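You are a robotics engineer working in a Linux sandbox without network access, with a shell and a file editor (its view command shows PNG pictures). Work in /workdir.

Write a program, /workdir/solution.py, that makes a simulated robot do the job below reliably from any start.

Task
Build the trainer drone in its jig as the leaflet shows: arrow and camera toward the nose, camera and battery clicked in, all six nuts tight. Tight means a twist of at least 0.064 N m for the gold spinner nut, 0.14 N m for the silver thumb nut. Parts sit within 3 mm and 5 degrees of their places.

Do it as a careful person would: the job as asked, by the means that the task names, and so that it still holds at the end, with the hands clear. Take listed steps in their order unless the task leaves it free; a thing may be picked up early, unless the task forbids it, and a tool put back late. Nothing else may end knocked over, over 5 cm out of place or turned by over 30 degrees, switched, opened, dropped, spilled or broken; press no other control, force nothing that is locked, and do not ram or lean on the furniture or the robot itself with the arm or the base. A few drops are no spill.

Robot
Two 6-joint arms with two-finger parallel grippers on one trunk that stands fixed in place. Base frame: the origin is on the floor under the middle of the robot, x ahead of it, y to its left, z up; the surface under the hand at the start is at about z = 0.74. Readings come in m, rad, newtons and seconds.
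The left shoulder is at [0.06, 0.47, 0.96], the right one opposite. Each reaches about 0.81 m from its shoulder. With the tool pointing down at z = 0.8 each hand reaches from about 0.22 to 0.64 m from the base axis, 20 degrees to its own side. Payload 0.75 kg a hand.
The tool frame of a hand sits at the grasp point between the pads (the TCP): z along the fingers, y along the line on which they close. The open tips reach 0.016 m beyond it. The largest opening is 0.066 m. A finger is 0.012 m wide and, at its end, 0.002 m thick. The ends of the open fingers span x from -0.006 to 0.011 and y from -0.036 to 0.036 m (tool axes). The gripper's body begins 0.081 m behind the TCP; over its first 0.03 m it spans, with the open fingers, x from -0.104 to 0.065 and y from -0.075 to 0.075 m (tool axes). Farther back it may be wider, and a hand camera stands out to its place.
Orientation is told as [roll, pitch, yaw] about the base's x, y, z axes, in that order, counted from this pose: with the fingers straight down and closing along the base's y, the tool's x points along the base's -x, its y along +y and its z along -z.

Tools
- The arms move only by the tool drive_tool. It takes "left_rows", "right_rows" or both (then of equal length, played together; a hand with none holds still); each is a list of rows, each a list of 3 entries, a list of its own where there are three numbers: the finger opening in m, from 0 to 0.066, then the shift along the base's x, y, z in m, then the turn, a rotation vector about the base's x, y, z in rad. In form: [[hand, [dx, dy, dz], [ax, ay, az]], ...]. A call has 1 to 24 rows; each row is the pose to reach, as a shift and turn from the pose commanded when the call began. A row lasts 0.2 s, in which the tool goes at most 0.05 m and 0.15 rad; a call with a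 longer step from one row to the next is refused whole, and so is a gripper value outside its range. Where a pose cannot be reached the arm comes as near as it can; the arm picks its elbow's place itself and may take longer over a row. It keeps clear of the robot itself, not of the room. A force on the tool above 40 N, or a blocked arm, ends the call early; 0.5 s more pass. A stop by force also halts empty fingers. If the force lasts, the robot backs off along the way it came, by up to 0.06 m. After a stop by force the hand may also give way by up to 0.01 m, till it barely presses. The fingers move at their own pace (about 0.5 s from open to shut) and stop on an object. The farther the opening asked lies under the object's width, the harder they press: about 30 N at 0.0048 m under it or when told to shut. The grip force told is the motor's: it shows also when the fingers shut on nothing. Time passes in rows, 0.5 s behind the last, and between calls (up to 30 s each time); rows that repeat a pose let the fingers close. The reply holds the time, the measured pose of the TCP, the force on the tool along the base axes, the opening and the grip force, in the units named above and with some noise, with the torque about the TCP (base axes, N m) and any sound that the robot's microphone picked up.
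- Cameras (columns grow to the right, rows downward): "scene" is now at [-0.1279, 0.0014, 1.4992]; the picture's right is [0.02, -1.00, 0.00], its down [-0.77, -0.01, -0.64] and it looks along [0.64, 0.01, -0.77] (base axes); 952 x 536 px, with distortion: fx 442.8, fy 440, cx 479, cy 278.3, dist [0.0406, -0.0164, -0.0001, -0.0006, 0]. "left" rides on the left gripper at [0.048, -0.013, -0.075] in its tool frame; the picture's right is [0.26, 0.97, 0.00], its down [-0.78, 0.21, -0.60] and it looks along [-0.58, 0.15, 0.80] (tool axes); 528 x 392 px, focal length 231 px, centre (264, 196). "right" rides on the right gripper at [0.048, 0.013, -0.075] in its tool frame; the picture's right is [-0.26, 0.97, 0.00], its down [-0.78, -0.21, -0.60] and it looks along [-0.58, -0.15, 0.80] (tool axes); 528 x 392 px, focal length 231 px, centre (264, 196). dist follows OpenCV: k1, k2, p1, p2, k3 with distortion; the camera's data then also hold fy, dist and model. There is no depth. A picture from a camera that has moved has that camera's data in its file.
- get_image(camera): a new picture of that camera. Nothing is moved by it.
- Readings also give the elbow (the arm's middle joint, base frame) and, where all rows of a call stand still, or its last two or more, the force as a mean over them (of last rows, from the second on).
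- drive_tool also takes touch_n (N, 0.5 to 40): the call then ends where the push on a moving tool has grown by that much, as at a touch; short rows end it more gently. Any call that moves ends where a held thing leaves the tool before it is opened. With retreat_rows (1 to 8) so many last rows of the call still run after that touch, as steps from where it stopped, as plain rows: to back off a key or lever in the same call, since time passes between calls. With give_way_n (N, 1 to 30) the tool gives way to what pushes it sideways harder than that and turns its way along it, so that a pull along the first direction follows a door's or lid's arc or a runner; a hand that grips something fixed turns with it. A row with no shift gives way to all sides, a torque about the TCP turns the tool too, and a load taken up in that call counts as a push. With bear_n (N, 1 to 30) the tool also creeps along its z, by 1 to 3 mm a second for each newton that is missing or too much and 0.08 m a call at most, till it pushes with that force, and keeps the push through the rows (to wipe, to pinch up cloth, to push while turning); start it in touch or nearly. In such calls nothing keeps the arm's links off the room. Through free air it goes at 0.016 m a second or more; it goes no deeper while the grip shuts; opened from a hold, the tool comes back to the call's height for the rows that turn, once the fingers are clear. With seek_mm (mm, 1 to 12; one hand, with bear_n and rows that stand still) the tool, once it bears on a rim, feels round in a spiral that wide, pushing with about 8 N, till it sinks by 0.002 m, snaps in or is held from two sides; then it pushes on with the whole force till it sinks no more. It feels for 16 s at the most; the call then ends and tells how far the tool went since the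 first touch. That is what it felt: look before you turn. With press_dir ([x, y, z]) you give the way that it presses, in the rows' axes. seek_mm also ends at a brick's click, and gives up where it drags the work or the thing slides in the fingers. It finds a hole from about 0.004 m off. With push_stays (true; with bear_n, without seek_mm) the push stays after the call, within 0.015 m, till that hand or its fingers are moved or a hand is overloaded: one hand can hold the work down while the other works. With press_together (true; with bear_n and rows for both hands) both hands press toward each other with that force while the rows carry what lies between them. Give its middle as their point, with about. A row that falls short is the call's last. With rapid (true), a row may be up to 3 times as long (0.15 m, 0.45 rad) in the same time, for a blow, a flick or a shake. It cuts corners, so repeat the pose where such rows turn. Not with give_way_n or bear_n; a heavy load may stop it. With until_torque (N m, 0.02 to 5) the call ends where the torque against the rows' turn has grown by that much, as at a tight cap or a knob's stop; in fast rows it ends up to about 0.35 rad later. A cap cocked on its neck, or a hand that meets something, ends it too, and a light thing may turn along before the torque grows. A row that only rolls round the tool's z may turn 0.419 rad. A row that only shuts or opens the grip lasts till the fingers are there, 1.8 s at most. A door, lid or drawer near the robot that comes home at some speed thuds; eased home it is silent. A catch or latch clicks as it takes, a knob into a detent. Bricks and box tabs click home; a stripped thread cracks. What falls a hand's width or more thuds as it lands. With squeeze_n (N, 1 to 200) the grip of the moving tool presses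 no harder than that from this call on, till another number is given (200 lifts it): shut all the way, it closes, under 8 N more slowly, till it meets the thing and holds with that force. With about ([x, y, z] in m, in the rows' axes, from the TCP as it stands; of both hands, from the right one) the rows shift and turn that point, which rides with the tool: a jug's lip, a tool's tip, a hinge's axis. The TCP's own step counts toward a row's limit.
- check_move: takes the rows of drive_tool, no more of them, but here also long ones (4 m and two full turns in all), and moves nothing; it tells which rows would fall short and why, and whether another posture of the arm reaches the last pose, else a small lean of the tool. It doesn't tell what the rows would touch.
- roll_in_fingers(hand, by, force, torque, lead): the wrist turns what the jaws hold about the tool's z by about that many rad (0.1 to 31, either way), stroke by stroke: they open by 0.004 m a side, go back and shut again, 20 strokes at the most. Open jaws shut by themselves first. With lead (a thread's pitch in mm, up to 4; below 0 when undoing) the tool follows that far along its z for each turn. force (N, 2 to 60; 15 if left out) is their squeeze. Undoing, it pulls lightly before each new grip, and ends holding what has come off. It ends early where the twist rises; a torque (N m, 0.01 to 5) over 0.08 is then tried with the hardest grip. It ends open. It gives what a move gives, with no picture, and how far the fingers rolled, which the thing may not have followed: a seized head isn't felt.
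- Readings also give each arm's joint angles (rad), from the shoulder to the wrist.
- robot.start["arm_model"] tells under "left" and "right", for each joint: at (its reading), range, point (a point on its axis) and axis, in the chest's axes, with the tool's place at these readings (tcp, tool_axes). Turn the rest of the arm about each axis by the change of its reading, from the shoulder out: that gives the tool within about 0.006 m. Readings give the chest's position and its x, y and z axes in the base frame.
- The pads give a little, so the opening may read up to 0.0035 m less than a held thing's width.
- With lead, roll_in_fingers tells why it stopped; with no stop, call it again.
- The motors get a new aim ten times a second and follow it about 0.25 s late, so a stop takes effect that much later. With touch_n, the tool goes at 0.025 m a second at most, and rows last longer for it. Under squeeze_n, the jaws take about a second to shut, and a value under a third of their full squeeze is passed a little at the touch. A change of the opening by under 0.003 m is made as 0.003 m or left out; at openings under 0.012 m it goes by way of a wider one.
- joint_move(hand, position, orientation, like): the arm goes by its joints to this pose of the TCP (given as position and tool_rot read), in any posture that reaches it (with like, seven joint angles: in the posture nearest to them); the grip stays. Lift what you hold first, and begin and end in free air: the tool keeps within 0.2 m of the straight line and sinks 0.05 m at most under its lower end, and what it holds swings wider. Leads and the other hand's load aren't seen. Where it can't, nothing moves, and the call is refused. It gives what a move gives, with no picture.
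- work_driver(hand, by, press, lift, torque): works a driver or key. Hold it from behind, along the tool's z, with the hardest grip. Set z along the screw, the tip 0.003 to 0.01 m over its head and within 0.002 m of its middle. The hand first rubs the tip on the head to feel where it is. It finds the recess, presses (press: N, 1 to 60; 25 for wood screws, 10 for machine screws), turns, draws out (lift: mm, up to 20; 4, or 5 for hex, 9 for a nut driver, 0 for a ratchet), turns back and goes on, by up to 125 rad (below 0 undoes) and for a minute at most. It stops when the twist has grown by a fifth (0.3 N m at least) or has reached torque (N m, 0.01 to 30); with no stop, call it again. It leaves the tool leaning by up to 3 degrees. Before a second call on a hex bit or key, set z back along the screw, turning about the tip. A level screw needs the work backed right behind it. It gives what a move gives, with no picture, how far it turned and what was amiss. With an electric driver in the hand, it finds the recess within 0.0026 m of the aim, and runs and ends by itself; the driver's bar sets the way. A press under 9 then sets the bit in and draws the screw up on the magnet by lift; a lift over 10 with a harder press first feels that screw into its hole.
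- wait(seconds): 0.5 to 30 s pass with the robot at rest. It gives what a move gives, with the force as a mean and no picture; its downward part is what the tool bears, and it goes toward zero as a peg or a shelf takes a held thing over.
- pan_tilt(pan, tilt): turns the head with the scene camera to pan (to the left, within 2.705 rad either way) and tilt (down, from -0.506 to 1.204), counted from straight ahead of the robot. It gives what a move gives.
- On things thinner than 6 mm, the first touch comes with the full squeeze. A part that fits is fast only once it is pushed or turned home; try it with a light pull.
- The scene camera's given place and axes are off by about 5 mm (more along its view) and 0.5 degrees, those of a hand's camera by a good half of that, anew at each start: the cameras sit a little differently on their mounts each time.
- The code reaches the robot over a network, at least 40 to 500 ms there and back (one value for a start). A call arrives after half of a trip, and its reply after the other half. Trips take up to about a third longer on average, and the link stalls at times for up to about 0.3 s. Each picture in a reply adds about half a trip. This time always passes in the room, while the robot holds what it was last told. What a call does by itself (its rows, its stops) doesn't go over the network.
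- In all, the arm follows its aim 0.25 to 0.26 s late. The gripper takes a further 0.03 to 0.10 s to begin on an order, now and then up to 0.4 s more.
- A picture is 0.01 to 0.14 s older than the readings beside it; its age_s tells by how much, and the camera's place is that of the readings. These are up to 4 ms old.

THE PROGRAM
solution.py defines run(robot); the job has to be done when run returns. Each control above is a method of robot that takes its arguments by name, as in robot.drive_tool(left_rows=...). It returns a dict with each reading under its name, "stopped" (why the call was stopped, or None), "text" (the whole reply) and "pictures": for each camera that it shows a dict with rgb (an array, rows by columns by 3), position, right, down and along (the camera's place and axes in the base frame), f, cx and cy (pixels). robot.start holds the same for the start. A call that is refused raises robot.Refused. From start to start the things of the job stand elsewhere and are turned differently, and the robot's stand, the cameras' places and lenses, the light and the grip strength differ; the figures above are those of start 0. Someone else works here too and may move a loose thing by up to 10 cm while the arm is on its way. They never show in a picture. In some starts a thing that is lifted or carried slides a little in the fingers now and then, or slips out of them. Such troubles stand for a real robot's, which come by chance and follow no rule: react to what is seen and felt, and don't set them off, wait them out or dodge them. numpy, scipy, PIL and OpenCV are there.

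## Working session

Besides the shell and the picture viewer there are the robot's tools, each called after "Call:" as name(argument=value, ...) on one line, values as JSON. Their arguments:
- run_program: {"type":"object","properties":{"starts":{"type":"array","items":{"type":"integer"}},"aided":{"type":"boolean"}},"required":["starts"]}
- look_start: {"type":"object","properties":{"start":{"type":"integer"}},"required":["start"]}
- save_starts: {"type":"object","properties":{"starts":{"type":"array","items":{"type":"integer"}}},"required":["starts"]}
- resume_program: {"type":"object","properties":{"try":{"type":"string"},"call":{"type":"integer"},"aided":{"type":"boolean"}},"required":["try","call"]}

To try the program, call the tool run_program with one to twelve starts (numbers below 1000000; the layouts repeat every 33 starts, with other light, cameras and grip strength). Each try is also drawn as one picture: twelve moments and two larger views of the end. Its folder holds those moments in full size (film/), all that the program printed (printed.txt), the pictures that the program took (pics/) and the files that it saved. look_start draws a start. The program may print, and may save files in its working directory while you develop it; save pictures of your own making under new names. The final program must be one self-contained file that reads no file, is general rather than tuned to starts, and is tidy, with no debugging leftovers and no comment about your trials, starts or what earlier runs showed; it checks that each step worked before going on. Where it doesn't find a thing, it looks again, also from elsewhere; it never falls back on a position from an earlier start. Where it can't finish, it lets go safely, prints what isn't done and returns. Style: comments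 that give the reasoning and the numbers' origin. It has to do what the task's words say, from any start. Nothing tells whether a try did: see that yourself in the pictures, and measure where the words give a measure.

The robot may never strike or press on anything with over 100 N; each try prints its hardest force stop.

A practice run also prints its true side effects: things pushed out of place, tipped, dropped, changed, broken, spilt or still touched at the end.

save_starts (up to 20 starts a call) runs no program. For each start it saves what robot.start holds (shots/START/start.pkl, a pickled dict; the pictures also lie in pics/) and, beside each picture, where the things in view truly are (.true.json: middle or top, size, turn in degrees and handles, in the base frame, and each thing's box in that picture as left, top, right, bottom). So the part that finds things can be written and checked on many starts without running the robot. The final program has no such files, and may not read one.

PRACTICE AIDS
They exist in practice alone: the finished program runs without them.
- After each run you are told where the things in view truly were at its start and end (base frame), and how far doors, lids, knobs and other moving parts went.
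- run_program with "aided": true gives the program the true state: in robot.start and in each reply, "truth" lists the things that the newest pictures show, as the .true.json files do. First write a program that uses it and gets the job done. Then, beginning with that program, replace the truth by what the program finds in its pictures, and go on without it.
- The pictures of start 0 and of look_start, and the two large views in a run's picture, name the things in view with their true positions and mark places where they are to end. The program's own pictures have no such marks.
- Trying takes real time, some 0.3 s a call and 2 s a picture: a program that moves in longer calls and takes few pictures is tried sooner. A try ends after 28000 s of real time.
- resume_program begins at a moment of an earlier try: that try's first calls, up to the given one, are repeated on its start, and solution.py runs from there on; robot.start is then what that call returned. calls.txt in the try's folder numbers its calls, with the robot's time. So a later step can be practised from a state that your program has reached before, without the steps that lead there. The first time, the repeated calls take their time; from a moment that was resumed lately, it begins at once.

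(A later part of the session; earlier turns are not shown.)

```bash
cd /workdir/dev; cat geo.py parts.py
```

```text
import copy
import math

import cv2
import numpy as np
from scipy.spatial.transform import Rotation

from dlog import log, note, mark, show, truth  #D
MM = 0.001
UP = np.array([0.0, 0.0, 1.0])


def rot_x(a):
    c, s = math.cos(a), math.sin(a)
    return np.array([[1.0, 0, 0], [0, c, -s], [0, s, c]])


def rot_y(a):
    c, s = math.cos(a), math.sin(a)
    return np.array([[c, 0, s], [0, 1.0, 0], [-s, 0, c]])


def rot_z(a):
    c, s = math.cos(a), math.sin(a)
    return np.array([[c, -s, 0], [s, c, 0], [0, 0, 1.0]])


def rot(vector):
    return cv2.Rodrigues(np.array(vector, float))[0]


def turn_of(R):
    return Rotation.from_matrix(R[:3, :3]).as_rotvec()


def pose(R=None, p=(0, 0, 0)):
    T = np.eye(4)
    if R is not None:
        T[:3, :3] = R
    T[:3, 3] = p
    return T


def inv(T):
    return pose(T[:3, :3].T, -T[:3, :3].T @ T[:3, 3])


def apply(T, points):
    return np.asarray(points) @ T[:3, :3].T + T[:3, 3]


def shifted(T, d):
    return pose(T[:3, :3], T[:3, 3] + d)


def turned(T, R, centre):
    """T turned by R about a point, both given in T's parent frame."""
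    return pose(R @ T[:3, :3], R @ (T[:3, 3] - centre) + centre)


def yaw_of(T):
    return math.atan2(T[1, 0] - T[0, 1], T[0, 0] + T[1, 1])


def tilt_of(T):
    return math.acos(min(1.0, max(-1.0, T[2, 2])))


def wrap(a, period=2 * math.pi):
    return (a + period / 2) % period - period / 2


def norm(v):
    return np.linalg.norm(v, axis=-1)


def unit(v):
    return v / np.maximum(norm(v), 1e-12)[..., None]
from view import *
#--
# The kit as measured in the cameras' pictures, in mm. Each part's z runs up from its underside as it sits in the
# drone, and x runs to the tail (for a motor arm: out to the motor).
TABLE = 0.74
STUD_X, MOTOR_X, SOCKET_X = 52.0, 123.5, -74.5
DECK, PLATE, BAR, TUBE, MOTOR, HUB = 24.0, 2.5, 5.0, 31.0, 25.0, 7.0
STUD_TOP, SHAFT_TOP = 54.0, 41.0


def hole(x, y, z0, z1, r, paint=BLACK):
    """A bore, drawn as a plug that just shows at both ends."""
    return rod(x, y, z0 - 0.02, z1 + 0.02, r, paint, sides=12)


def fence(x, y, long_x, long_y, thick, z0, z1, bevel, paint):
    """Four walls round a pocket of half sizes x and y."""
    half = [wall(x, x + thick, long_x, z0, z1, bevel, paint)] + spun([wall(y, y + thick, long_y, z0, z1, bevel, paint)], 90)
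    return half + spun(half, 180)


def jig_solids():
    def tab(inner, half, mid, degrees):
        return spun([wall(inner, inner + 3.8, half, DECK, DECK + 6, 2, ORANGE, mid)], degrees)

    solids = [box(-112, 112, -112, 112, 0, 8, BEIGE), box(-92.4, 68.3, -32.4, 32.4, 8, DECK, GREY)]
    solids += tab(64.6, 14, 0, 0) + tab(88.2, 14, 0, 180)
    for s in (-1, 1):
        solids += [rod(-83.1, s * 83.1, 8, DECK + PLATE, 12.5, RED), rod(83.1, s * 83.1, 8, DECK + PLATE, 12.5, SLATE)]
        solids += tab(28.45, 7.8, s * 67.7, s * 90) + tab(28.45, 7.8, -s * 52.9, s * 90)
    return solids


def bottom_solids():
    solids = [box(-88, 64, -28, 28, 0, PLATE, CARBON)]
    solids += [rod(x, 0, PLATE, STUD_TOP, 2.4, STEEL, sides=12) for x in (-STUD_X, STUD_X)]
    for degrees in (45, 135, 225, 315):
        solids += spun([rod(r, 0, PLATE, 7.0, 2.0, STEEL, sides=8) for r in (17.1, 31.1)], degrees)
    return solids + moved(fence(9.4, 11.5, 8.9, 8.4, 2.8, PLATE, 8.0, 1.0, YELLOW), pose(None, (SOCKET_X * MM, 0, 0)))


def arm_solids(sleeve, ring):
    motor = [rod(0, 0, 0, BAR, 15.1, CARBON), rod(0, 0, BAR, 6.5, 15.2, ring), rod(0, 0, 6.5, 22, 13.45, BLACK),
             rod(0, 0, 22, 24.3, 13.25, ring), rod(0, 0, 24.3, 24.32, 11.2, COPPER), rod(0, 0, 24.3, MOTOR, 5.5, SILVER, sides=12),
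             rod(0, 0, MOTOR, 39.5, 2.4, STEEL, sides=12), rod(0, 0, 39.5, SHAFT_TOP, 2.4, STEEL, 1.2, 12)]
    motor += [spoke for degrees in (0, 60, 120) for spoke in spun([box(-11, 11, -1.27, 1.27, 24.3, 24.35, SILVER)], degrees)]
    return ([box(10.5, MOTOR_X - 8, -6.9, 6.9, 0, BAR, CARBON), box(52.8, 97.2, -6.4, 6.4, BAR, 11.4, sleeve)]
            + [hole(x, 0, 0, BAR, 2.3, UNKNOWN) for x in (17.1, 31.1)]
            + [box(x - 1.4, x + 1.4, -7.1, 7.1, 0, 11.7, SLATE) for x in (60, 89.9)] + moved(motor, pose(None, (MOTOR_X * MM, 0, 0))))


def clamp_solids():
    solids = [box(-61, 61, -24, 24, 0, 2, CLAMP)]
    for s in (-1, 1):
        solids += [rod(s * STUD_X, 0, 2, TUBE, 5.7, RED), hole(s * STUD_X, 0, 0, TUBE, 2.8)]
        solids += [rod(s * 15.25, y, 2, 11.5, 1.2, STEEL, sides=6) for y in (-15.25, 15.25)]
    return solids


def camera_solids():
    lens = moved([rod(0, 0, 8.7, 17.8, 6.7, BLACK)], pose(rot_y(-math.pi / 2), (0, 0, 16.4 * MM)))
    screws = moved([hole(0, 0, -10.6, 10.6, 1.7, UNKNOWN)], pose(rot_x(math.pi / 2), (0, 0, 16.4 * MM)))
    return [box(-8.7, 8.7, -10.6, 10.6, 0, 26.7, YELLOW)] + lens + screws


def board_solids():
    solids = [box(-18.55, 18.55, -18.55, 18.55, 2.9, 14.4, GREEN), box(-8.4, 8.4, -8.4, 8.4, 14.4, 15.7, BLACK),
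              box(12.3, 18.6, -4, 4, 14.4, 16.2, WHITE), box(0.4, 7.6, -2.35, 2.35, 15.7, 15.75, WHITE),
              prism([(-8.6, 0), (0.4, -6.3), (0.4, 6.3)], 15.7, 15.75, WHITE)]
    for s in (-1, 1):
        solids.append(box(-6, 6, s * 12, s * 18, 14.4, 16.4, CREAM))
        for y in (-15.25, 15.25):
            solids += [rod(s * 15.25, y, 0, 16.3, 3.7, BLUE, sides=12), hole(s * 15.25, y, 0, 16.3, 1.5)]
    return solids


def tray_solids():
    return ([box(-63, 63, -22, 22, 0, PLATE, CARBON), box(-4.2, 4.2, -6.1, 6.1, PLATE, PLATE + 0.3, YELLOW)]
            + [hole(x, 0, 0, PLATE, 3.0, UNKNOWN) for x in (-STUD_X, STUD_X)]
            + fence(36.5, 18, 14.4, 20, 3.1, PLATE, 10, 1.1, TEAL))


def battery_solids():
    return [box(-35.3, 35.3, -17, 17, 0, 31.3, GREY), box(-27.8, 27.8, -12.7, 12.7, 31, 32, ORANGE),
            box(-30, 30, -17.5, 17.5, 9.6, 24.7, ORANGE)]


def thumb_solids():
    return [rod(0, 0, 0, 3, 6, SILVER), rod(0, 0, 3, 13, 9.6, SILVER), hole(0, 0, 0, 13, 2.5)]


def spinner_solids():
    profile = [(0, 6.9), (10, 6.9), (13.4, 5.9), (18.4, 3.0), (19.8, 0.8)]
    return ([rod(0, 0, z0, z1, r0, GOLD, r1, 16) for (z0, r0), (z1, r1) in zip(profile, profile[1:])]
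            + [hole(0, 0, 0, 1, 2.5)])


def propeller_solids(paint, hand):
    # Sections of a blade: its radius, then y and z of the low edge and of the high edge.
    sections = [(6, -4.2, 1.9, 4.5, 6.1), (14, -5.9, 1.3, 7.9, 6.6), (24, -8.1, 1.4, 11.3, 6.7),
                (34, -8.0, 2.1, 11.4, 6.7), (46, -7.1, 3.1, 8.8, 6.0), (56, -5.8, 4.0, 4.9, 5.6), (63.5, -2.0, 4.8, -1.3, 4.8)]
    blade = []
    for (x0, a0, za0, b0, zb0), (x1, a1, za1, b1, zb1) in zip(sections, sections[1:]):
        ring = np.array([(x0, a0, za0), (x1, a1, za1), (x1, b1, zb1), (x0, b0, zb0)])[::hand] * (1, hand, 1)
        blade.append(loft(ring - (0, 0, 0.3), ring + (0, 0, 0.3), paint))
    return [rod(0, 0, 0, HUB, 6.3, paint), hole(0, 0, 0, HUB, 2.55, UNKNOWN)] + blade + spun(blade, 120) + spun(blade, 240)


def rack_solids():
    half = [box(28, 40, -121, 121, 0, 10, WOOD), box(-28, 28, 112, 121, 0, 6, WOOD)]
    return half + spun(half, 180)


def peg_board_solids():
    return [box(-84, 84, -84, 84, 0, 6, WOOD)] + [peg for x in (-67, 67) for y in (-67, 67) for peg in (
        rod(x, y, 6, 20, 4.5, WOOD, sides=12), rod(x, y, 20, 25, 2, STEEL, sides=6))]


def leaflet_solids():
    """An A3 sheet on a board that leans back."""
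    low, high = ([(x, -210, z), (x + 3, -210, z), (x + 3, 210, z), (x, 210, z)] for x, z in ((0, 0), (142, 265)))
    return [loft(low, high, PAPER)]


UPRIGHT = [np.eye(3)]
ON_SIDE = [rot_x(math.pi / 2), rot_x(-math.pi / 2)]
ON_END = [rot_y(math.pi / 2), rot_y(-math.pi / 2)]
UPTURNED = [rot_x(math.pi)]


def across(axis, x, y, z, width, cost=0.0):
    """A place to grip: the fingers close on a point along an axis of the part (0, 1, 2)."""
    return [(np.array([x, y, z]) * MM, np.eye(3)[axis] * s, width * MM, cost) for s in (-1, 1)]


def round_about(x, z, width, cost=0.0, ways=24):
    """Places to grip an upright cylinder, from all sides."""
    return [(np.array([x, 0, z]) * MM, rot_z(2 * math.pi * k / ways)[0], width * MM, cost) for k in range(ways)]


# A hold that costs this much or more is too uncertain for fitting a part, but will do to bring it nearer.
ROUGH = 2.0


def askew(holds, degrees, width):
    """The same holds with the fingers turned about the part's z, where the reach allows no square grip."""
    return [(centre, rot_z(math.radians(degrees) * s) @ axis, width * MM, ROUGH + degrees / 45)
            for centre, axis, _, _ in holds for s in (-1, 1)]


BOARD_HOLDS = across(1, 0, 0, 8.5, 37.1) + across(0, 0, 0, 8.5, 37.1, 0.1)
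BOARD_HOLDS += askew(BOARD_HOLDS, 15, 43) + askew(BOARD_HOLDS, 30, 50) + askew(BOARD_HOLDS[:2], 45, 50.5)
TRAY_HOLDS = [hold for x in (-13, 0, 13) for z in (4.0, 6.5) for hold in across(1, x, 0, z, 44, abs(x) / 100 + z / 40)]
TRAY_HOLDS += askew(across(1, -6, 0, 6.5, 44) + across(1, 6, 0, 6.5, 44), 25, 56)
ARM_HOLDS = (across(1, 62, 0, 6.5, 13.9) + across(1, 84, 0, 6.5, 13.9, 0.1) + round_about(MOTOR_X, 15, 27, 1.4))
PROP_HOLDS = [(rot_z(k * 2 * math.pi / 3) @ c, rot_z(k * 2 * math.pi / 3) @ a, w, cost) for k in range(3)
              for z, cost in ((2.0, 0), (3.5, 0.1), (5.0, 0.4), (6.2, 0.8)) for c, a, w, _ in across(1, 7.5, 0, z, 13)]


class Kind:
    """A sort of part.

    key: the paint by which it is spotted. fold: how often it repeats round its z (0: it is round).
    rests: how it usually lies; falls: how else it may lie after a fall. slants: it may lie on other things.
    sure: the share of its outline that a true sighting shows at the least. holds: where it can be gripped.
    """

    def __init__(self, name, solids, key, fold=1, rests=UPRIGHT, falls=(), slants=False, sure=0.54, holds=()):
        self.name, self.shape, self.key, self.fold, self.slants = name, Shape(solids), key, fold, slants
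        self.rests, self.falls, self.sure, self.holds = list(rests), list(falls), sure, holds
        if fold != 1:
            self.shape.middle[:2] = 0
            self.shape.radius = norm(np.vstack([self.shape.a, self.shape.b]) - self.shape.middle).max()

    def resting(self, R, xy=(0, 0)):
        """Its pose when it lies on the table, turned by R, with its middle over xy."""
        corners = np.vstack([self.shape.a, self.shape.b]) @ R.T
        return pose(R, (*(xy - (R @ self.shape.middle)[:2]), TABLE - corners[:, 2].min()))

    def levelled(self, T):
        """The nearest pose to T in which it lies flat in one of its ways, and by how much T is tilted from that."""
        ups = [T[:3, :3] @ R[2] for R in self.rests + self.falls]
        if not self.fold:
            ups = [T[:3, 2], unit(UP - T[2, 2] * T[:3, 2])]
        up = max(ups, key=lambda up: up[2])
        tilt = math.acos(min(1.0, up[2]))
        return turned(T, rot(unit(np.cross(up, UP)) * tilt), apply(T, self.shape.middle)), tilt


JIG = Kind('jig', jig_solids(), RED)
RACK = Kind('rack', rack_solids(), WOOD, 2, sure=0.44)
PEG_BOARD = Kind('peg board', peg_board_solids(), WOOD, 4, sure=0.48)
LEAFLET = Kind('leaflet', leaflet_solids(), PAPER)
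BOTTOM = Kind('bottom plate', bottom_solids(), YELLOW, falls=ON_SIDE, slants=True, sure=0.5,
              holds=round_about(-STUD_X, 36, 4.8) + round_about(STUD_X, 36, 4.8, 0.2))
RED_ARM = Kind('red motor arm', arm_solids(RED, CRIMSON), RED, falls=ON_SIDE, sure=0.45, holds=ARM_HOLDS)
GREY_ARM = Kind('grey motor arm', arm_solids(SLATE, SILVER), SLATE, falls=ON_SIDE, holds=ARM_HOLDS)
CLAMP_PLATE = Kind('clamp plate', clamp_solids(), RED, 2, falls=ON_SIDE, slants=True,
                   holds=round_about(-STUD_X, 18, 11.4) + round_about(STUD_X, 18, 11.4))
CAMERA = Kind('camera', camera_solids(), YELLOW, rests=ON_SIDE + UPRIGHT, falls=ON_END + UPTURNED,
              holds=across(1, 0, 0, 17, 21.2) + across(0, -4.55, 0, 16.4, 26.5, 0.3) + across(2, 0, 0, 13.35, 26.7))
BOARD = Kind('autopilot board', board_solids(), BLUE, falls=ON_SIDE + ON_END + UPTURNED, holds=BOARD_HOLDS)
TRAY = Kind('battery plate', tray_solids(), TEAL, 2, falls=UPTURNED, slants=True, holds=TRAY_HOLDS)
THUMB_NUT = Kind('thumb nut', thumb_solids(), SILVER, 0, falls=ON_SIDE[:1], sure=0.62,
                 holds=round_about(0, 8, 19.6) + round_about(0, 11, 19.6, 0.6))
BATTERY = Kind('battery', battery_solids(), ORANGE, 2, falls=ON_SIDE[:1] + UPTURNED,
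               holds=[hold for x in (-15, 0, 15) for hold in across(1, x, 0, 19, 34.5, abs(x) / 40)] + across(2, 0, 0, 16, 32))
BLUE_PROP = Kind('blue propeller', propeller_solids(BLUE, 1), BLUE, 3, slants=True, sure=0.65, holds=PROP_HOLDS)
WHITE_PROP = Kind('white propeller', propeller_solids(WHITE, -1), WHITE, 3, slants=True, sure=0.68, holds=PROP_HOLDS)
SPINNER = Kind('spinner nut', spinner_solids(), GOLD, 0, rests=ON_SIDE[:1] + UPRIGHT, sure=0.55,
               holds=round_about(0, 6.5, 13.8))
# In the order in which they are looked for: a large or vivid part explains away what might pass for a plainer one.
KIT = {BOTTOM: 1, CLAMP_PLATE: 1, TRAY: 1, BLUE_PROP: 2, WHITE_PROP: 2, BATTERY: 1, RED_ARM: 2, GREY_ARM: 2,
       BOARD: 1, CAMERA: 1, SPINNER: 4, THUMB_NUT: 2}
# How each kind goes in: the part that locates it (None: the nearest motor), how far above its seat it first meets
# pins or walls, under what height it is surely past their ends, and the points on it that meet them (mm).
STUDS = [(-STUD_X, 0), (STUD_X, 0)]
for kinds, host, entry, inside, mates, top in (
        ([BOTTOM], JIG, 6, 3, [(-88, 0), (64, 0)], PLATE), ([RED_ARM, GREY_ARM], BOTTOM, 4.5, 2.3, [(17.1, 0), (31.1, 0)], BAR),
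        ([CLAMP_PLATE], BOTTOM, 46, 42, STUDS, TUBE), ([CAMERA], BOTTOM, 5.5, 3.5, [(0, 0)], 26.7),
        ([BOARD], CLAMP_PLATE, 9.5, 5.5, [(15.25, 15.25), (-15.25, -15.25)], 16.3), ([TRAY], BOTTOM, 15, 11, STUDS, PLATE),
        ([THUMB_NUT], BOTTOM, 12, 8.3, [(0, 0)], 13), ([BATTERY], TRAY, 7.5, 5, [(0, 0)], 32),
        ([BLUE_PROP, WHITE_PROP], None, 15, 11, [(0, 0)], HUB), ([SPINNER], None, 8.5, 6, [(0, 0)], 19.8)):
    for kind in kinds:
        kind.host, kind.entry, kind.inside = host, entry * MM, inside * MM
        kind.mates = np.array([(x, y, 0) for x, y in mates]) * MM
        kind.marks = kind.mates + top * MM * UP
```

```bash
cd /workdir/dev; cat shape.py paints.py view.py
```

```text
from geo import *
#--
SIDES = 20


def loft(low, high, paint, smooth=False):
    """A convex solid between two anticlockwise rings of corners, given in mm."""
    return np.array(low, float) * MM, np.array(high, float) * MM, paint, smooth


def prism(outline, z0, z1, paint):
    return loft([(x, y, z0) for x, y in outline], [(x, y, z1) for x, y in outline], paint)


def box(x0, x1, y0, y1, z0, z1, paint):
    x0, x1, y0, y1 = min(x0, x1), max(x0, x1), min(y0, y1), max(y0, y1)
    return prism([(x0, y0), (x1, y0), (x1, y1), (x0, y1)], z0, z1, paint)


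def rod(x, y, z0, z1, r, paint, top=None, sides=SIDES):
    """A cylinder or, with another radius at the top, a cone. Its flats straddle the true circle."""
    a = np.arange(sides) * 2 * math.pi / sides
    k = 2 / (1 + math.cos(math.pi / sides))
    low, high = ([(x + k * q * math.cos(t), y + k * q * math.sin(t), z) for t in a]
                 for q, z in ((r, z0), (top or r, z1)))
    return loft(low, high, paint, True)


def wall(inner, outer, half, z0, z1, bevel, paint, mid=0.0):
    """A locating wall across +x whose inner top edge is bevelled into a lead-in."""
    s = math.copysign(1, outer - inner)
    section = [(inner, z0), (outer, z0), (outer, z1), (inner + s * bevel, z1), (inner, z1 - bevel)][::int(s)]
    return loft([(x, mid + half, z) for x, z in section], [(x, mid - half, z) for x, z in section], paint)


def moved(solids, T):
    return [(apply(T, low), apply(T, high), paint, smooth) for low, high, paint, smooth in solids]


def spun(solids, degrees):
    return moved(solids, pose(rot_z(math.radians(degrees))))


class Shape:
    """Convex solids, laid out in flat arrays for ray casting and for listing their edges."""

    def __init__(self, solids):
        self.solids = solids
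        self.paint = np.array([s[2] for s in solids])
        self.normals = np.zeros((len(solids), SIDES + 2, 3))
        self.offsets = np.ones((len(solids), SIDES + 2))
        edges, balls = [], []
        for i, (low, high, _, smooth) in enumerate(solids):
            n = len(low)
            low2, high2 = np.roll(low, -1, 0), np.roll(high, -1, 0)
            side = unit(np.cross(high2 - low, high - low2))
            below, above = -unit(np.cross(low, low2).sum(0)), unit(np.cross(high, high2).sum(0))
            self.normals[i, :n + 2] = np.vstack([side, below, above])
            corners = np.vstack([low, high])
            self.offsets[i, :n + 2] = (corners @ self.normals[i, :n + 2].T).max(0)
            middle = (corners.min(0) + corners.max(0)) / 2
            balls.append([*middle, norm(corners - middle).max()])
            for a, b, other, sharp in ((low, low2, below, 1), (high, high2, above, 1),
                                       (low, high, np.roll(side, 1, 0), not smooth)):
                edges.append(np.hstack([a, b, side, np.broadcast_to(other, (n, 3)), np.tile([sharp, i], (n, 1))]))
        edges, self.balls = np.vstack(edges), np.array(balls)
        self.a, self.b, self.n1, self.n2 = (edges[:, k:k + 3] for k in (0, 3, 6, 9))
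        self.sharp, self.owner = edges[:, 12] > 0, edges[:, 13].astype(int)
        self.low, self.high = self.a.min(0), np.maximum(self.a, self.b).max(0)
        self.middle = (self.low + self.high) / 2
        self.radius = norm(self.high - self.middle)
        # Some 60 points spread through the solids, each solid getting a share by its surface.
        share = np.cumsum([np.prod(np.sort(np.ptp(np.vstack(s[:2]), axis=0))[1:]) for s in solids])
        chance = np.random.default_rng(0)
        corners = [np.vstack(solids[i][:2]) for i in np.searchsorted(share, (np.arange(60) + 0.5) / 60 * share[-1])]
        self.core = np.array([chance.dirichlet(np.full(len(c), 1.5 / len(c))) @ c for c in corners])

    def cast(self, origin, rays):
        """How far each unit ray gets before it meets a solid, and which solid that is (-1: none)."""
        to = self.balls[:, :3] - origin
        ray, solid = np.nonzero((to ** 2).sum(1) - (rays @ to.T) ** 2 < self.balls[:, 3] ** 2)
        slope = np.einsum('pkj,pj->pk', self.normals[solid], rays[ray])
        slope[slope == 0] = 1e-12
        t = (self.offsets - self.normals @ origin)[solid] / slope
        enter, leave = np.where(slope < 0, t, 0).max(1), np.where(slope > 0, t, np.inf).min(1)
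        order = np.flatnonzero(enter < leave)
        order = order[np.argsort(-enter[order])]
        far, which = np.full(len(rays), np.inf), np.full(len(rays), -1)
        far[ray[order]], which[ray[order]] = enter[order], solid[order]
        return far, which

    def distance(self, points):
        """The distance of each point from the nearest solid, a little short near corners."""
        return (np.einsum('skj,pj->psk', self.normals, points) - self.offsets).max(2).min(1)
from geo import *
#--
# Each paint: its colour where the bare table is (1, 1, 1), and the range of brightness that shade and gloss give it.
PAINTS = []


def paint(r, g, b, darkest, brightest):
    PAINTS.append((r, g, b, darkest, brightest))
    return len(PAINTS) - 1


UNKNOWN = paint(1.00, 1.00, 1.00, 0.00, 9.00)
BEIGE = paint(1.12, 1.07, 0.97, 0.45, 1.35)
GREY = paint(1.06, 1.04, 1.02, 0.45, 1.35)
ORANGE = paint(1.25, 0.55, 0.28, 0.35, 0.95)
RED = paint(1.08, 0.26, 0.28, 0.14, 0.80)
CRIMSON = paint(0.75, 0.22, 0.22, 0.05, 0.90)
COPPER = paint(0.30, 0.22, 0.22, 0.03, 0.45)
SLATE = paint(0.40, 0.40, 0.42, 0.20, 0.70)
CARBON = paint(0.42, 0.41, 0.41, 0.15, 0.62)
CLAMP = paint(0.62, 0.61, 0.61, 0.25, 1.00)
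STEEL = paint(1.00, 0.98, 0.95, 0.10, 1.70)
BLACK = paint(0.15, 0.15, 0.15, 0.00, 0.35)
YELLOW = paint(1.05, 0.72, 0.16, 0.30, 1.00)
GOLD = paint(0.85, 0.58, 0.15, 0.20, 1.20)
WOOD = paint(0.75, 0.55, 0.26, 0.12, 0.70)
TEAL = paint(0.22, 0.50, 0.52, 0.15, 0.65)
GREEN = paint(0.18, 0.32, 0.24, 0.10, 0.60)
BLUE = paint(0.28, 0.48, 1.10, 0.30, 0.85)
WHITE = paint(1.35, 1.33, 1.26, 0.90, 1.70)
PAPER = paint(1.20, 1.17, 1.13, 0.85, 1.50)
CREAM = paint(1.20, 1.15, 0.98, 0.70, 1.50)
SILVER = paint(0.95, 0.95, 0.98, 0.40, 1.60)
FINGER = paint(0.25, 0.25, 0.25, 0.00, 0.45)
PAINTS = np.array(PAINTS)


def tone(colour):
    """Brightness, and two colour differences that hardly change with it."""
    r, g, b = colour[..., 0], colour[..., 1], colour[..., 2]
    light = (r + g + b) / 3
    return light, (r - b) / (light + 0.1), (g - (r + b) / 2) / (light + 0.1)


LIGHT, WARM, LEAF = tone(PAINTS[:, :3])
SCATTER = 0.08 + 0.3 * np.hypot(WARM, LEAF)
SCATTER[UNKNOWN] = 99.0
# An edge between two faces of one paint is faint; on the curved parts it is only a seam of the model.
CONTRAST = 1 - 0.7 * np.eye(len(PAINTS))
CONTRAST[(BLUE, WHITE, GOLD, FINGER), (BLUE, WHITE, GOLD, FINGER)] = 0


def likeness(colour, paints):
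    """From 1 where a colour could be that paint to 0 where it could not."""
    light, warm, leaf = tone(colour)
    beyond = np.maximum(0, np.maximum(PAINTS[paints, 3] - light, light - PAINTS[paints, 4]))
    return np.exp(-0.5 * (((warm - WARM[paints]) ** 2 + (leaf - LEAF[paints]) ** 2) / SCATTER[paints] ** 2
                          + (beyond / 0.12) ** 2))


def suits(colour, paints):
    return 0.2 + 0.8 * likeness(colour, paints)
from shape import *
from paints import *
#--


class View:
    """A picture as from a pinhole camera at pose T, with colours relative to the bare table's."""

    def __init__(self, picture, white, T=None):
        rgb = picture['rgb']
        self.f, self.centre = picture['f'], np.array([picture['cx'], picture['cy']]) - 0.5
        if 'dist' in picture:
            K = np.array([[self.f, 0, self.centre[0]], [0, picture['fy'], self.centre[1]], [0, 0, 1]])
            pinhole = K.copy()
            pinhole[1, 1] = self.f
            maps = cv2.initUndistortRectifyMap(K, np.array(picture['dist'], float), None, pinhole,
                                               rgb.shape[1::-1], cv2.CV_32FC1)
            rgb = cv2.remap(rgb, *maps, cv2.INTER_CUBIC, borderMode=cv2.BORDER_REPLICATE)
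        self.rgb, self.white = rgb, np.float32(white)
        self.size = np.array(rgb.shape[1::-1])
        self.T = camera_pose(picture) if T is None else T
        self.covered = np.zeros(rgb.shape[:2], np.uint8)

    @property
    def eye(self):
        return self.T[:3, 3]

    @property
    def image(self):
        return self.rgb / self.white

    def cropped(self, centre, radius):
        """The part of the picture that shows a ball, or None if there is none."""
        uv = self.pixels(centre + radius * np.array([(x, y, z) for x in (-1, 1) for y in (-1, 1) for z in (-0.4, 0.6)]))
        (u0, v0), (u1, v1) = np.clip([uv.min(0), uv.max(0)], 0, self.size).astype(int)
        if min(u1 - u0, v1 - v0) < 12:
            return None
        view = copy.copy(self)
        view.rgb, view.covered = self.rgb[v0:v1, u0:u1], self.covered[v0:v1, u0:u1]
        view.centre, view.size = self.centre - (u0, v0), np.array([u1 - u0, v1 - v0])
        return view

    def mask(self, bodies):
        """Marks the pixels that bodies cover."""
        mask = np.zeros(self.rgb.shape[:2], np.uint8)
        for shape, T in bodies:
            for low, high, _, _ in shape.solids:
                corners = apply(T, np.vstack([low, high]))
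                if ((corners - self.eye) @ self.T[:3, 2]).min() > 0:
                    uv = np.clip(self.pixels(corners), -9999, 9999)
                    cv2.fillConvexPoly(mask, cv2.convexHull(np.rint(uv).astype(np.int32)), 1)
        return mask

    def pixels(self, points):
        c = (points - self.eye) @ self.T[:3, :3]
        return c[..., :2] / np.maximum(c[..., 2:], 1e-4) * self.f + self.centre

    def rays(self, uv):
        xy = (np.asarray(uv, float) - self.centre) / self.f
        return unit(np.concatenate([xy, np.ones_like(xy[..., :1])], -1)) @ self.T[:3, :3].T

    def at_height(self, uv, z):
        d = self.rays(uv)
        return self.eye + d * (z - self.eye[2]) / np.minimum(d[..., 2:], -1e-3)

    def shows(self, uv, margin=2):
        inside = np.all((uv >= margin) & (uv <= self.size - 1 - margin), -1)
        u, v = np.moveaxis(np.clip(np.rint(uv), 0, self.size - 1).astype(int), -1, 0)
        return inside & (self.covered[v, u] == 0)

    def colours(self, uv):
        """The colours at a table of image points (rows, columns, 2)."""
        return cv2.remap(self.rgb, uv.astype(np.float32), None, cv2.INTER_LINEAR, borderMode=cv2.BORDER_REPLICATE) / self.white

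    def cast(self, bodies, uv):
        """For each pixel: the distance, the body and its solid (-1: none), and the paint seen there."""
        rays = self.rays(uv)
        far = np.full(len(rays), np.inf)
        body, solid, paint = (np.full(len(rays), v) for v in (-1, -1, UNKNOWN))
        for i, (shape, T) in enumerate(bodies):
            to = apply(T, shape.middle) - self.eye
            near = np.flatnonzero(to @ to - (rays @ to) ** 2 < shape.radius ** 2)
            if len(near):
                t, which = shape.cast(apply(inv(T), self.eye), rays[near] @ T[:3, :3])
                hit = t < far[near]
                near, which = near[hit], which[hit]
                far[near], body[near], solid[near], paint[near] = t[hit], i, which, shape.paint[which]
        return far, body, solid, paint


def camera_pose(picture):
    axes = np.array([picture[k] for k in ('right', 'down', 'along')], float).T
    u, _, vt = np.linalg.svd(axes)
    return pose(u @ vt, picture['position'])


class Outline:
    """Points along the edges of a shape that a view should show, and the image edges found across them."""

    def __init__(self, view, shape, T, others, most):
        eye = apply(inv(T), view.eye)
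        front1, front2 = (((eye - shape.a) * n).sum(1) > 0 for n in (shape.n1, shape.n2))
        edge = np.flatnonzero((front1 != front2) | (front1 & shape.sharp))
        a, b = (view.pixels(apply(T, p[edge])) for p in (shape.a, shape.b))
        length = np.minimum(norm(b - a), 600.0) * np.all((np.maximum(a, b) > 0) & (np.minimum(a, b) < view.size), 1)
        ends = np.cumsum(length)
        step = max(1.5, ends[-1] / (3 * most))
        at = np.arange(step / 2, ends[-1], step)
        k = np.searchsorted(ends, at)
        edge, share = edge[k], 1 - (ends[k] - at) / length[k]
        points = shape.a[edge] + (shape.b - shape.a)[edge] * share[:, None]
        across = unit((b - a)[k] @ [[0, -1], [1, 0]])
        uv = view.pixels(apply(T, points))
        keep = np.flatnonzero(view.shows(uv))
        sides = np.vstack([uv[keep] + s * across[keep] for s in (-0.3, 0.3)])
        _, body, solid, paint = (x.reshape(2, -1) for x in view.cast([(shape, T)] + others, sides))
        own = (body == 0) & (solid == shape.owner[edge[keep]])
        keep, paint = keep[own.any(0)], paint[:, own.any(0)]
        self.view, self.paints, self.step = view, paint, step
        self.edge, self.share = edge[keep], share[keep]
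        self.points, self.uv, self.across = points[keep], uv[keep], across[keep]
        # A stripe of paint under 1.5 px wide blurs into its neighbours, and its edges count for little.
        wider = view.cast([(shape, T)] + others, np.vstack([self.uv + s * self.across for s in (-1.5, 1.5)]))[3]
        self.weight = CONTRAST[paint[0], paint[1]] * np.where((wider.reshape(2, -1) == paint).all(0), 1, 0.3)

    def search(self, reach):
        """Keeps, for each point, the few image edges within reach whose two sides suit its paints best."""
        offsets = np.arange(-2 * reach - 4, 2 * reach + 5) / 2
        line = self.uv[:, None] + offsets[:, None] * self.across[:, None]
        along = (self.across @ [[0, -1], [1, 0]])[:, None]
        profile = sum(self.view.colours(line + s * along) for s in (-1, 0, 1)) / 3
        slope = norm(profile[:, 5:-1] + profile[:, 4:-2] - profile[:, 2:-4] - profile[:, 1:-5]) / 2
        before, here, after = slope[:, :-2], slope[:, 1:-1], slope[:, 2:]
        peak = (here > before) & (here >= after) & self.view.shows(line[:, 4:-4], 1)
        where = offsets[4:-4] + 0.25 * (after - before) / np.maximum(2 * here - before - after, 1e-6)
        behind, ahead = profile[:, 1:-7], profile[:, 7:-1]
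        strength = (here / (0.15 + (behind + ahead).mean(2) / 2)) ** 2
        worth = peak * strength / (strength + 0.15 ** 2)
        worth *= suits(behind, self.paints[0][:, None]) * suits(ahead, self.paints[1][:, None])
        best = np.argsort(-worth, 1)[:, :4]
        self.worth, self.found = np.take_along_axis(worth, best, 1), np.take_along_axis(where, best, 1)
        self.found[self.worth == 0] = 0

    def pull(self, points, spread):
        """The mean gap from each projected point to the image edges near it, and the trust in it (0 to 1)."""
        gaps = self.found - ((self.view.pixels(points) - self.uv) * self.across).sum(1)[:, None]
        w = self.worth * np.exp(-0.5 * (gaps / spread) ** 2)
        total = w.sum(1)
        return (w * gaps).sum(1) / (total + 1e-9), total / (total + 0.15)

    def jacobian(self, points, centre):
        """How far the points move across their edges (px) for a shift and a turn about a centre."""
        c = (points - self.view.eye) @ self.view.T[:3, :3]
        g = np.column_stack([self.across, -(self.across * c[:, :2]).sum(1) / c[:, 2]]) * self.view.f / c[:, 2:]
        g = g @ self.view.T[:3, :3].T
        return np.hstack([g, np.cross(points - centre, g)])


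def fit(views, shape, T, others, sd, reaches=(6, 3, 2), most=300, prior=None, pivot=None):
    """Moves a shape from pose T onto the image edges.

    sd (shifts, then turns about the pivot, in the world's axes) is how far it may lie from the prior pose.
    Returns the pose, the share of its outline that was found, and that outline's length in px.
    """
    prior, pivot = T if prior is None else prior, shape.middle if pivot is None else pivot
    stiffness = np.diag(1 / np.square(sd))
    match = length = 0.0
    for reach in reaches:
        outlines = [o for o in (Outline(v, shape, T, others, most) for v in views) if len(o.uv) > 5]
        if not outlines:
            return T, 0.0, 0.0
        for o in outlines:
            o.search(reach)
        for spread in np.geomspace(0.6 * reach, max(0.6, 0.2 * reach), 5):
            centre = apply(T, pivot)
            away = np.r_[centre - apply(prior, pivot), turn_of(T[:3, :3] @ prior[:3, :3].T)]
            H, g, match, length = stiffness.copy(), -stiffness @ away, 0.0, 0.0
            for o in outlines:
                points = apply(T, o.points)
                gap, trust = o.pull(points, spread)
                J = o.jacobian(points, centre)
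                # Neighbouring points share their errors: some 6 px of edge count as one measurement.
                w = trust * o.weight * min(1.0, o.step / 6) / (0.7 * spread) ** 2
                H += J.T @ (J * w[:, None])
                g += J.T @ (gap * w)
                match += trust @ o.weight * o.step
                length += o.weight.sum() * o.step
            d = np.linalg.solve(H, g)
            T = shifted(turned(T, rot(d[3:]), centre), d[:3])
    return T, match / max(length, 1e-6), length
```

```bash
cd /workdir/dev; cat arm.py find.py hand.py
```

```text
from parts import *
#--
# Both arms, from robot.start["arm_model"]: waist, shoulder, elbow, forearm roll, wrist pitch, wrist roll.
SHOULDER = {'left': np.array([0.0598, 0.47, 0.96]), 'right': np.array([0.0598, -0.47, 0.96])}
MIRROR = {'left': -1, 'right': 1}
UPPER_ARM, CRANK, FOREARM, WRIST = math.hypot(0.3, 0.06), math.atan2(0.06, 0.3), 0.3, 0.2
# The joints' ranges, less a margin for their offsets and slack. The elbow and the wrist also keep a bend, as
# near a straight joint a small step of the tool is a large one for the arm.
LOWEST = np.array([-1.2, -0.9, 0.58, -2.0, 0.25, -2.95])
HIGHEST = np.array([1.9, 1.19, 2.6, 2.0, 2.1, 2.95])
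DOWN = np.diag([-1.0, 1.0, -1.0])
WIDEST = 0.066


def forward(side, q):
    s = MIRROR[side]
    upper = rot_z(s * q[0]) @ rot_y(q[1])
    fore = upper @ rot_y(q[2])
    R = fore @ rot_z(s * q[3]) @ rot_y(q[4]) @ rot_z(s * q[5])
    return pose(R, SHOULDER[side] + upper @ (0.06, 0, 0.3) + fore[:, 2] * FOREARM + R[:, 2] * WRIST)


def inverse(side, T):
    """The joint angles for one tool pose or a stack of them. Out of reach, the elbow comes out straight."""
    s, R = MIRROR[side], T[..., :3, :3]
    w = T[..., :3, 3] - R[..., 2] * WRIST - SHOULDER[side]
    d = np.clip(norm(w), 0.05, UPPER_ARM + FOREARM - 1e-9)
    waist = np.arctan2(w[..., 1], w[..., 0])
    shoulder = (np.arctan2(norm(w[..., :2]), w[..., 2]) - CRANK
                - np.arccos((UPPER_ARM ** 2 + d ** 2 - FOREARM ** 2) / (2 * UPPER_ARM * d)))
    elbow = CRANK + np.arccos((d ** 2 - UPPER_ARM ** 2 - FOREARM ** 2) / (2 * UPPER_ARM * FOREARM))
    ca, sa, cb, sb = (f(a)[..., None] for a in (waist, shoulder + elbow) for f in (np.cos, np.sin))
    out, y = ca * R[..., 0, :] + sa * R[..., 1, :], ca * R[..., 1, :] - sa * R[..., 0, :]
    x, z = cb * out - sb * R[..., 2, :], sb * out + cb * R[..., 2, :]
    return np.stack([s * waist, shoulder, elbow, s * np.arctan2(y[..., 2], x[..., 2]),
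                     np.arccos(np.clip(z[..., 2], -1, 1)), s * np.arctan2(z[..., 1], -z[..., 0])], -1)


def tool_turn(heading, lean):
    """The tool leaning from straight down toward a heading, with its camera on the low side."""
    return rot_z(heading) @ rot_y(-lean) @ DOWN


# A finger in sections along the tool's z: z, then its x and its y (from the inner face of the tip), in mm.
FINGER_SECTIONS = np.array([(16, -1.75, 8.19, 0, 1.17), (-28, -18.1, 16.8, 4.53, 20.6), (-42, -23.3, 19.8, 6.0, 25.5),
                            (-62, -31, 22, 8.0, 27.5), (-82, -22, 21, 9.0, 28)])


def finger_solids(width):
    rings = [[(x0, y0, z), (x1, y0, z), (x1, y1, z), (x0, y1, z)] for z, x0, x1, y0, y1 in FINGER_SECTIONS]
    one = [loft(low, high, FINGER) for high, low in zip(rings, rings[1:])]
    one += moved([rod(0, 0, 7, 26, 9.5, FINGER, sides=12)], pose(rot_x(-math.pi / 2), (17.5 * MM, 0, -52 * MM)))
    one = moved(one, pose(None, (0, width / 2, 0)))
    return one + [(low[::-1] * (1, -1, 1), high[::-1] * (1, -1, 1), paint, smooth) for low, high, paint, smooth in one]
from arm import *
#--
BINS = 8


class Pattern:
    """The edges of a resting part as seen from above, round the spot that its key paint marks."""

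    def __init__(self, kind, R):
        T = kind.resting(R)
        above = View({'rgb': np.zeros((800, 800, 3), np.uint8), 'f': 3000.0, 'cx': 400.5, 'cy': 400.5}, 1, pose(DOWN, (0, 0, 2.5)))
        o = Outline(above, kind.shape, T, [], 400)
        vivid = np.where(o.paints == UNKNOWN, -1, SCATTER[o.paints] + 0.2 * abs(LIGHT[o.paints] - 1))
        paints = np.where(vivid[0] > vivid[1], *o.paints)
        # Edges are drawn by their weight, and every paint gets a share however little of it there is.
        share = np.cumsum(o.weight * (o.weight > 0.5) * (paints != UNKNOWN) / np.sqrt(np.bincount(paints)[paints]))
        k = np.searchsorted(share, (np.arange(64) + 0.5) / 64 * share[-1])
        points, keyed = apply(T, o.points[k]), paints[k] == kind.key
        # Of several patches of the key paint, the one nearest its first edge is taken.
        first = points[np.argmax(keyed)]
        self.anchor = points[keyed & (norm(points - first) < 0.045)].mean(0)
        self.spot = points[keyed & (norm(points - first) < 0.045)] - self.anchor
        self.points, self.paints = points - self.anchor, paints[k]
        self.along = unit((kind.shape.b - kind.shape.a)[o.edge[k]]) @ R.T
        self.T, self.radius = shifted(T, -self.anchor), norm(self.points[:, :2]).max()
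        upright = R[2, 2] > 0.9
        self.period = 2 * math.pi / (kind.fold or 1e6) if upright else 2 * math.pi


PATTERNS = {}


class Finder:
    """Tries a part at all places and turns in one view, with edges and paints smeared so that a near miss scores."""

    def __init__(self, view):
        self.view, self.cache, self.explained = view, {}, np.zeros_like(view.covered)
        image = cv2.GaussianBlur(view.image, (0, 0), 0.7)
        gx, gy = (cv2.Sobel(image, -1, *d, scale=0.125) for d in ((1, 0), (0, 1)))
        xx, xy, yy = (gx * gx).sum(2), (gx * gy).sum(2), (gy * gy).sum(2)
        strength = (xx + yy) / (0.15 + image.mean(2)) ** 2
        strength = strength / (strength + 0.05 ** 2) * (view.covered == 0)
        angle = np.arctan2(2 * xy, xx - yy)
        self.edges = np.stack([strength * np.maximum(0, np.cos(angle - 2 * math.pi * k / BINS)) ** 2
                               for k in range(BINS)]).astype(np.float32)

    def smeared(self, paint, reach):
        if (paint, reach) not in self.cache:
            disc = cv2.getStructuringElement(cv2.MORPH_ELLIPSE, (2 * reach + 1,) * 2)
            if paint is None:
                layers = np.stack([cv2.blur(cv2.dilate(e, disc), (3, 3)) for e in self.edges])
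            else:
                layers = cv2.dilate(likeness(self.view.image, paint).astype(np.float32) * (self.view.covered == 0), disc)
            self.cache[paint, reach] = layers.astype(np.float16)
        return self.cache[paint, reach]

    def lookup(self, points):
        uv = self.view.pixels(points)
        u, v = np.moveaxis(np.clip(np.rint(uv), 0, self.view.size - 1).astype(int), -1, 0)
        return u, v, self.view.shows(uv, 0)

    def score(self, pattern, places, turns, reach):
        """The score of each place (rows) at each turn (columns); edges out of sight count for a little."""
        points = np.einsum('tij,pj->tpi', turns, pattern.points)
        u, v, shown = self.lookup(places[:, None, None] + points)
        middle = places.mean(0) + points
        d = self.view.pixels(middle + MM * np.einsum('tij,pj->tpi', turns, pattern.along)) - self.view.pixels(middle)
        bins = np.rint(np.arctan2(d[..., 0], -d[..., 1]) * BINS / math.pi).astype(int) % BINS
        value = self.smeared(None, reach)[bins, v, u].astype(np.float32)
        for paint in np.unique(pattern.paints):
            k = pattern.paints == paint
            value[..., k] *= 0.15 + 0.85 * self.smeared(paint, reach)[v[..., k], u[..., k]].astype(np.float32)
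        return np.where(shown, value, 0.25).mean(2)

    def guesses(self, kind, R, centre, span, count, lift=0.0, apart=0.5):
        """The likeliest distinct poses of a kind that rests as R, with its key paint within span of a centre.

        Poses in one place count as distinct when they are turned apart by so many rad.
        """
        name = kind, R.round(3).tobytes()
        if name not in PATTERNS:
            PATTERNS[name] = Pattern(kind, R)
        pattern = PATTERNS[name]
        pixel = norm(self.view.eye - (*centre, TABLE)) / self.view.f
        step = max(1.5 * pixel, 0.035 * pattern.radius, 1.5 * MM)
        reach = int(np.clip(round(step / pixel), 1, 5))
        x, y = (np.arange(c - s, c + s, step) for c, s in zip(centre, np.broadcast_to(span, 2)))
        places = np.stack([*np.meshgrid(x, y), np.full((len(y), len(x)), pattern.anchor[2] + lift)], -1).reshape(-1, 3)
        u, v, shown = self.lookup(places)
        places = places[shown & (self.explained[v, u] == 0)]
        # Only the places that have edges of the key paint round them are worth turning the part on.
        a, r = np.arange(12) * math.pi / 6, np.resize(np.quantile(norm(pattern.spot[:, :2]), (0.3, 0.7)), 12)
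        u, v, _ = self.lookup(places[:, None] + np.column_stack([r * np.cos(a), r * np.sin(a), 0 * a]))
        edge = self.smeared(None, reach).max(0)
        promise = (self.smeared(kind.key, reach + 1)[v, u].astype(np.float32) * edge[v, u]).mean(1)
        yaws = np.arange(0, pattern.period, 1.6 * step / pattern.radius)
        turns = np.array([rot_z(yaw) for yaw in yaws])
        order = np.argsort(-promise)[:30000 // len(yaws)]
        places = places[order[promise[order] > 0.12]]
        if not len(places):
            return []
        # Edge directions are worked out once for each patch of the table.
        patch = np.unique(np.rint(places[:, :2] / 0.06), axis=0, return_inverse=True)[1].ravel()
        scores = np.zeros((len(places), len(yaws)))
        for k in range(patch.max() + 1):
            scores[patch == k] = self.score(pattern, places[patch == k], turns, reach)
        found = []
        while len(found) < count and scores.max() > 0.3:
            i, j = np.unravel_index(scores.argmax(), scores.shape)
            found.append((scores[i, j], pose(turns[j], places[i]) @ pattern.T))
            scores[np.ix_(norm(places - places[i]) < max(0.012, 0.3 * pattern.radius),
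                          abs(wrap(yaws - yaws[j], pattern.period)) < apart)] = 0
        return found
from find import *
#--
# The point of the pads that is set on a hold: 3 mm up from the fingertips, in the middle of their width.
PAD = np.array([3.0, 0, 13.0]) * MM
# The torque of each joint for each radian by which it is held off its aim (N m), from the readings under load.
STIFFNESS = np.array([43, 265, 227, 78, 37, 10])


class Trouble(Exception):
    """Something did not go as it should; the step is to be looked at afresh."""


def reachable(q):
    return np.all((q > LOWEST) & (q < HIGHEST), -1)


def between(A, B, share):
    return pose(rot(share * turn_of(B[:3, :3] @ A[:3, :3].T)) @ A[:3, :3], A[:3, 3] + share * (B[:3, 3] - A[:3, 3]))


def gap(A, B):
    """How far apart two poses are: in m, and in rad."""
    return norm(A[:3, 3] - B[:3, 3]), norm(turn_of(A[:3, :3] @ B[:3, :3].T))


class Hand:
    """One arm, steered by where its tool truly is: the joints' readings plus their calibrated offsets."""

    def __init__(self, robot, side):
        self.robot, self.side = robot, side
        self.calibrate(np.zeros(15))
        self.take(robot.start)
        self.opening = WIDEST
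        self.lose_aim()
        self.told_mount = self.mount = inv(self.reading) @ camera_pose(robot.start['pictures'][side])
        self.white = self.load = None

    def calibrate(self, errors):
        """errors: the joints' offsets, a shift of the shoulder, and a shift and a turn of the tool on its wrist."""
        self.errors, self.offsets = errors, errors[:6]
        self.base, self.tip = pose(None, errors[6:9]), pose(rot(errors[12:]), errors[9:12])

    def tool_at(self, q):
        return self.base @ forward(self.side, q) @ self.tip

    def joints_for(self, T):
        return inverse(self.side, inv(self.base) @ T @ inv(self.tip))

    def take(self, reply):
        side = self.side
        turn = Rotation.from_euler('xyz', reply[side + '_tool_rot']).as_matrix()
        self.reading = pose(turn @ DOWN, reply[side + '_position'])
        self.width, self.reply = reply[side + '_width'], reply

    @property
    def q(self):
        return inverse(self.side, self.reading) + self.offsets

    @property
    def T(self):
        return self.tool_at(self.q)

    def lag(self, q, way):
        """How far each joint comes to rest from its aim, after moving up (way 1), down (-1) or not at all (0).

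        Sag and friction were measured in free air; the shoulder's both grow with the reach.
        """
        reach = norm(forward(self.side, q)[:2, 3] - SHOULDER[self.side][:2])
        sag = np.array([0, 7 + 40 * reach, 5, -1, 0.5, 0]) / 1000
        friction = np.array([2.5, 11 + 18 * reach, 5, 2, 4.5, 2.2]) / 1000
        return sag - way * friction

    def send(self, steps, **options):
        """Plays a list of steps, each an aim for the joints or an opening. Returns why it was stopped, or None."""
        todo, last = [], self.aim
        for step in steps:
            T = last
            if np.isscalar(step):
                self.opening = float(np.clip(step, 0, WIDEST))
            else:
                T = forward(self.side, step - self.offsets)
            shift, turn = gap(T, last)
            # A row may take 0.05 m and 0.15 rad.
            count = int(max(shift / 0.049, turn / 0.148)) + 1
            todo += [(self.opening, between(last, T, (k + 1) / count)) for k in range(count)]
            last = T
        for first in range(0, len(todo), 24):
            chunk = todo[first:first + 24]
            rows = [[opening, (T[:3, 3] - self.aim[:3, 3]).tolist(), turn_of(T[:3, :3] @ self.aim[:3, :3].T).tolist()]
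                    for opening, T in chunk]
            self.take(self.robot.drive_tool(**{self.side + '_rows': rows}, **options))
            self.opening, self.aim = chunk[-1]
            if self.reply['stopped']:
                self.lose_aim()
                return self.reply['stopped']
        return None

    def lose_aim(self):
        """At the start and after a stop, the pose last commanded is known only to lie within the joints' slack."""
        self.aim, self.doubt = forward(self.side, self.idle(self.q) - self.offsets), 20.0

    def learn_aim(self, q):
        """Corrects the belief in the commanded pose by where a free move to q has ended.

        doubt is the belief's variance in units of a move's own scatter, which is about 1 mm.
        """
        meant = forward(self.side, q - self.offsets)
        self.doubt = max(self.doubt + 0.05, gap(meant, self.reading)[0] / (2 * MM) - 1.5)
        gain = self.doubt / (self.doubt + 1)
        near = between(meant, self.reading, gain)
        self.aim = pose(near[:3, :3] @ meant[:3, :3].T @ self.aim[:3, :3], self.aim[:3, 3] + near[:3, 3] - meant[:3, 3])
        self.doubt *= 1 - gain

    def jump(self, q):
        """A joint move, which works from any posture and sets the commanded pose outright."""
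        aim = self.idle(q) - self.offsets
        T = forward(self.side, aim)
        self.take(self.robot.joint_move(hand=self.side, position=T[:3, 3].tolist(), like=np.insert(aim, 2, 0).tolist(),
                                        orientation=Rotation.from_matrix(T[:3, :3] @ DOWN).as_euler('xyz').tolist()))
        self.aim, self.doubt = T, 2.0

    def leads(self, path):
        """Aims that take the joints along a path, each leading by the joint's lag. The first takes up the slack."""
        moves, way, aims = np.ptp(path, axis=0) > 0.0008, np.zeros(6), []
        for q, step in zip(path, np.gradient(path, axis=0)):
            way = np.where(moves & (abs(step) > 1e-5), np.sign(step), way)
            aims.append(q - self.lag(q, way if aims else 0.8 * way))
        return aims

    def idle(self, q):
        """The aim that leaves the joints at q in the middle of their slack."""
        return q - self.lag(q, np.zeros(6))

    def follow(self, path, free=True, first=(), **options):
        """Takes the joints along a path, after some first steps, and waits two rows for them to arrive."""
        aims = self.leads(np.vstack([self.q, path]))
        stopped = self.send([*first, *aims, aims[-1], aims[-1]], **options)
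        if free and not stopped:
            self.learn_aim(path[-1])
        return stopped

    def line(self, goal, speed=0.1, start=None):
        """Joint angles along the straight way to a pose, row by row, slowing toward the end."""
        start = self.T if start is None else start
        shift, turn = gap(goal, start)
        rows = int(1.5 * max(shift, 0.2 * turn) / (0.2 * speed)) + 1
        shares = np.sin(np.arange(1, rows + 1) / rows * math.pi / 2)
        return self.joints_for(np.array([between(start, goal, s) for s in shares]))

    def go(self, goal, speed=0.1, **options):
        return self.follow(self.line(goal, speed), **options)

    def swing(self, q, start=None):
        """Joint angles along the way to q that turns all joints evenly."""
        start = self.q if start is None else start
        rows = int(np.max(abs(q - start) / (0.06, 0.06, 0.09, 0.12, 0.12, 0.125))) + 2
        return start + (q - start) * (np.arange(1, rows + 1) / rows)[:, None]

    def settle(self, goal, within, tries=5, point=(0, 0, 0), height=1.5 * MM):
        """Nudges the tool until a point that rides with it is near enough to its goal. Returns the miss across."""
        for k in range(tries + 1):
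            miss = apply(self.T, point) - apply(goal, point)
            log('  settle', miss * 1e3, (self.q - self.joints_for(goal)) * 1e3)  #D
            if (norm(miss[:2]) < within and abs(miss[2]) < height) or k == tries:
                return norm(miss[:2])
            if self.go(goal, 0.03):
                raise Trouble('the hand was stopped')

    def push(self, force, point):
        """The change of the joints' aims that makes a point of the tool push on what it touches with a force."""
        q = self.q
        levers = np.array([apply(self.tool_at(q + 1e-4 * step), point) - apply(self.tool_at(q), point) for step in np.eye(6)]) / 1e-4
        return levers @ force / STIFFNESS

    def press(self, newtons, point=PAD):
        """Presses straight down for a second and eases off again. Returns whether something clicked."""
        q, lead = self.q, self.push(-newtons * UP, point)
        rest, start = self.idle(q), q - self.lag(q, np.clip(lead / 0.01, -1, 1))
        self.send([start + share * lead for share in (0.2, 0.4, 0.6, 0.8, 1, 1, 1, 1, 1)])
        log('press', newtons, show(inv(self.tool_at(q)) @ self.T), (self.q - q) * 1e3, lead * 1e3, np.array(self.reply[self.side + '_wrist_force']))  #D
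        clicked = any(sound in self.heard() for sound in ('snap', 'click'))
        self.send([start + share * lead for share in (0.7, 0.4, 0.1)] + [rest] * 2)
        return clicked

    def heard(self):
        return ' '.join(line for line in self.reply['text'].splitlines() if line.startswith('heard'))

    def look(self):
        return Shot(self, self.robot.get_image(camera=self.side)['pictures'][self.side])

    def viewpoint(self, target, distance, R, uv=(264, 80)):
        """The tool's pose, turned by R, from which its camera shows a point at a pixel and a distance."""
        ray = unit(np.array([(uv[0] - 264) / 231, (uv[1] - 196) / 231, 1]))
        return pose(R, target - R @ apply(self.mount, ray * distance))


def table_colour(view):
    """The bare table fills most of the bench in any picture; the brighter half of it is out of the shadows."""
    grid = np.stack([*np.meshgrid(np.arange(0.28, 0.72, 0.01), np.arange(-0.5, 0.5, 0.01)), np.full((100, 44), TABLE)], -1)
    uv = view.pixels(grid)
    colours = view.colours(uv)[view.shows(uv)]
    light = colours.mean(1)
    return np.median(colours[light >= np.median(light)], 0) if len(light) > 100 else None


class Shot(View):
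    """A hand camera's picture, with the fingers in it marked as covered."""

    def __init__(self, hand, picture):
        super().__init__(picture, 1.0)
        self.hand, self.width = hand, hand.width
        self.joints = inverse(hand.side, self.T @ inv(hand.told_mount))
        self.fingers = Shape(finger_solids(hand.width))
        self.place()
        self.table = table_colour(self)
        if hand.white is not None:
            self.white = hand.white

    def place(self):
        """Works out the camera's pose by the hand's present calibration."""
        self.tool = self.hand.tool_at(self.joints + self.hand.offsets)
        self.T = self.tool @ self.hand.mount
        self.covered = cv2.dilate(self.mask([(self.fingers, self.tool)]), np.ones((5, 5), np.uint8))

    def bare(self, T=None):
        """The same picture with nothing marked as covered, for things that lie in front of the fingers."""
        view = copy.copy(self)
        view.covered, view.T = np.zeros_like(self.covered), self.T if T is None else T
        return view
```

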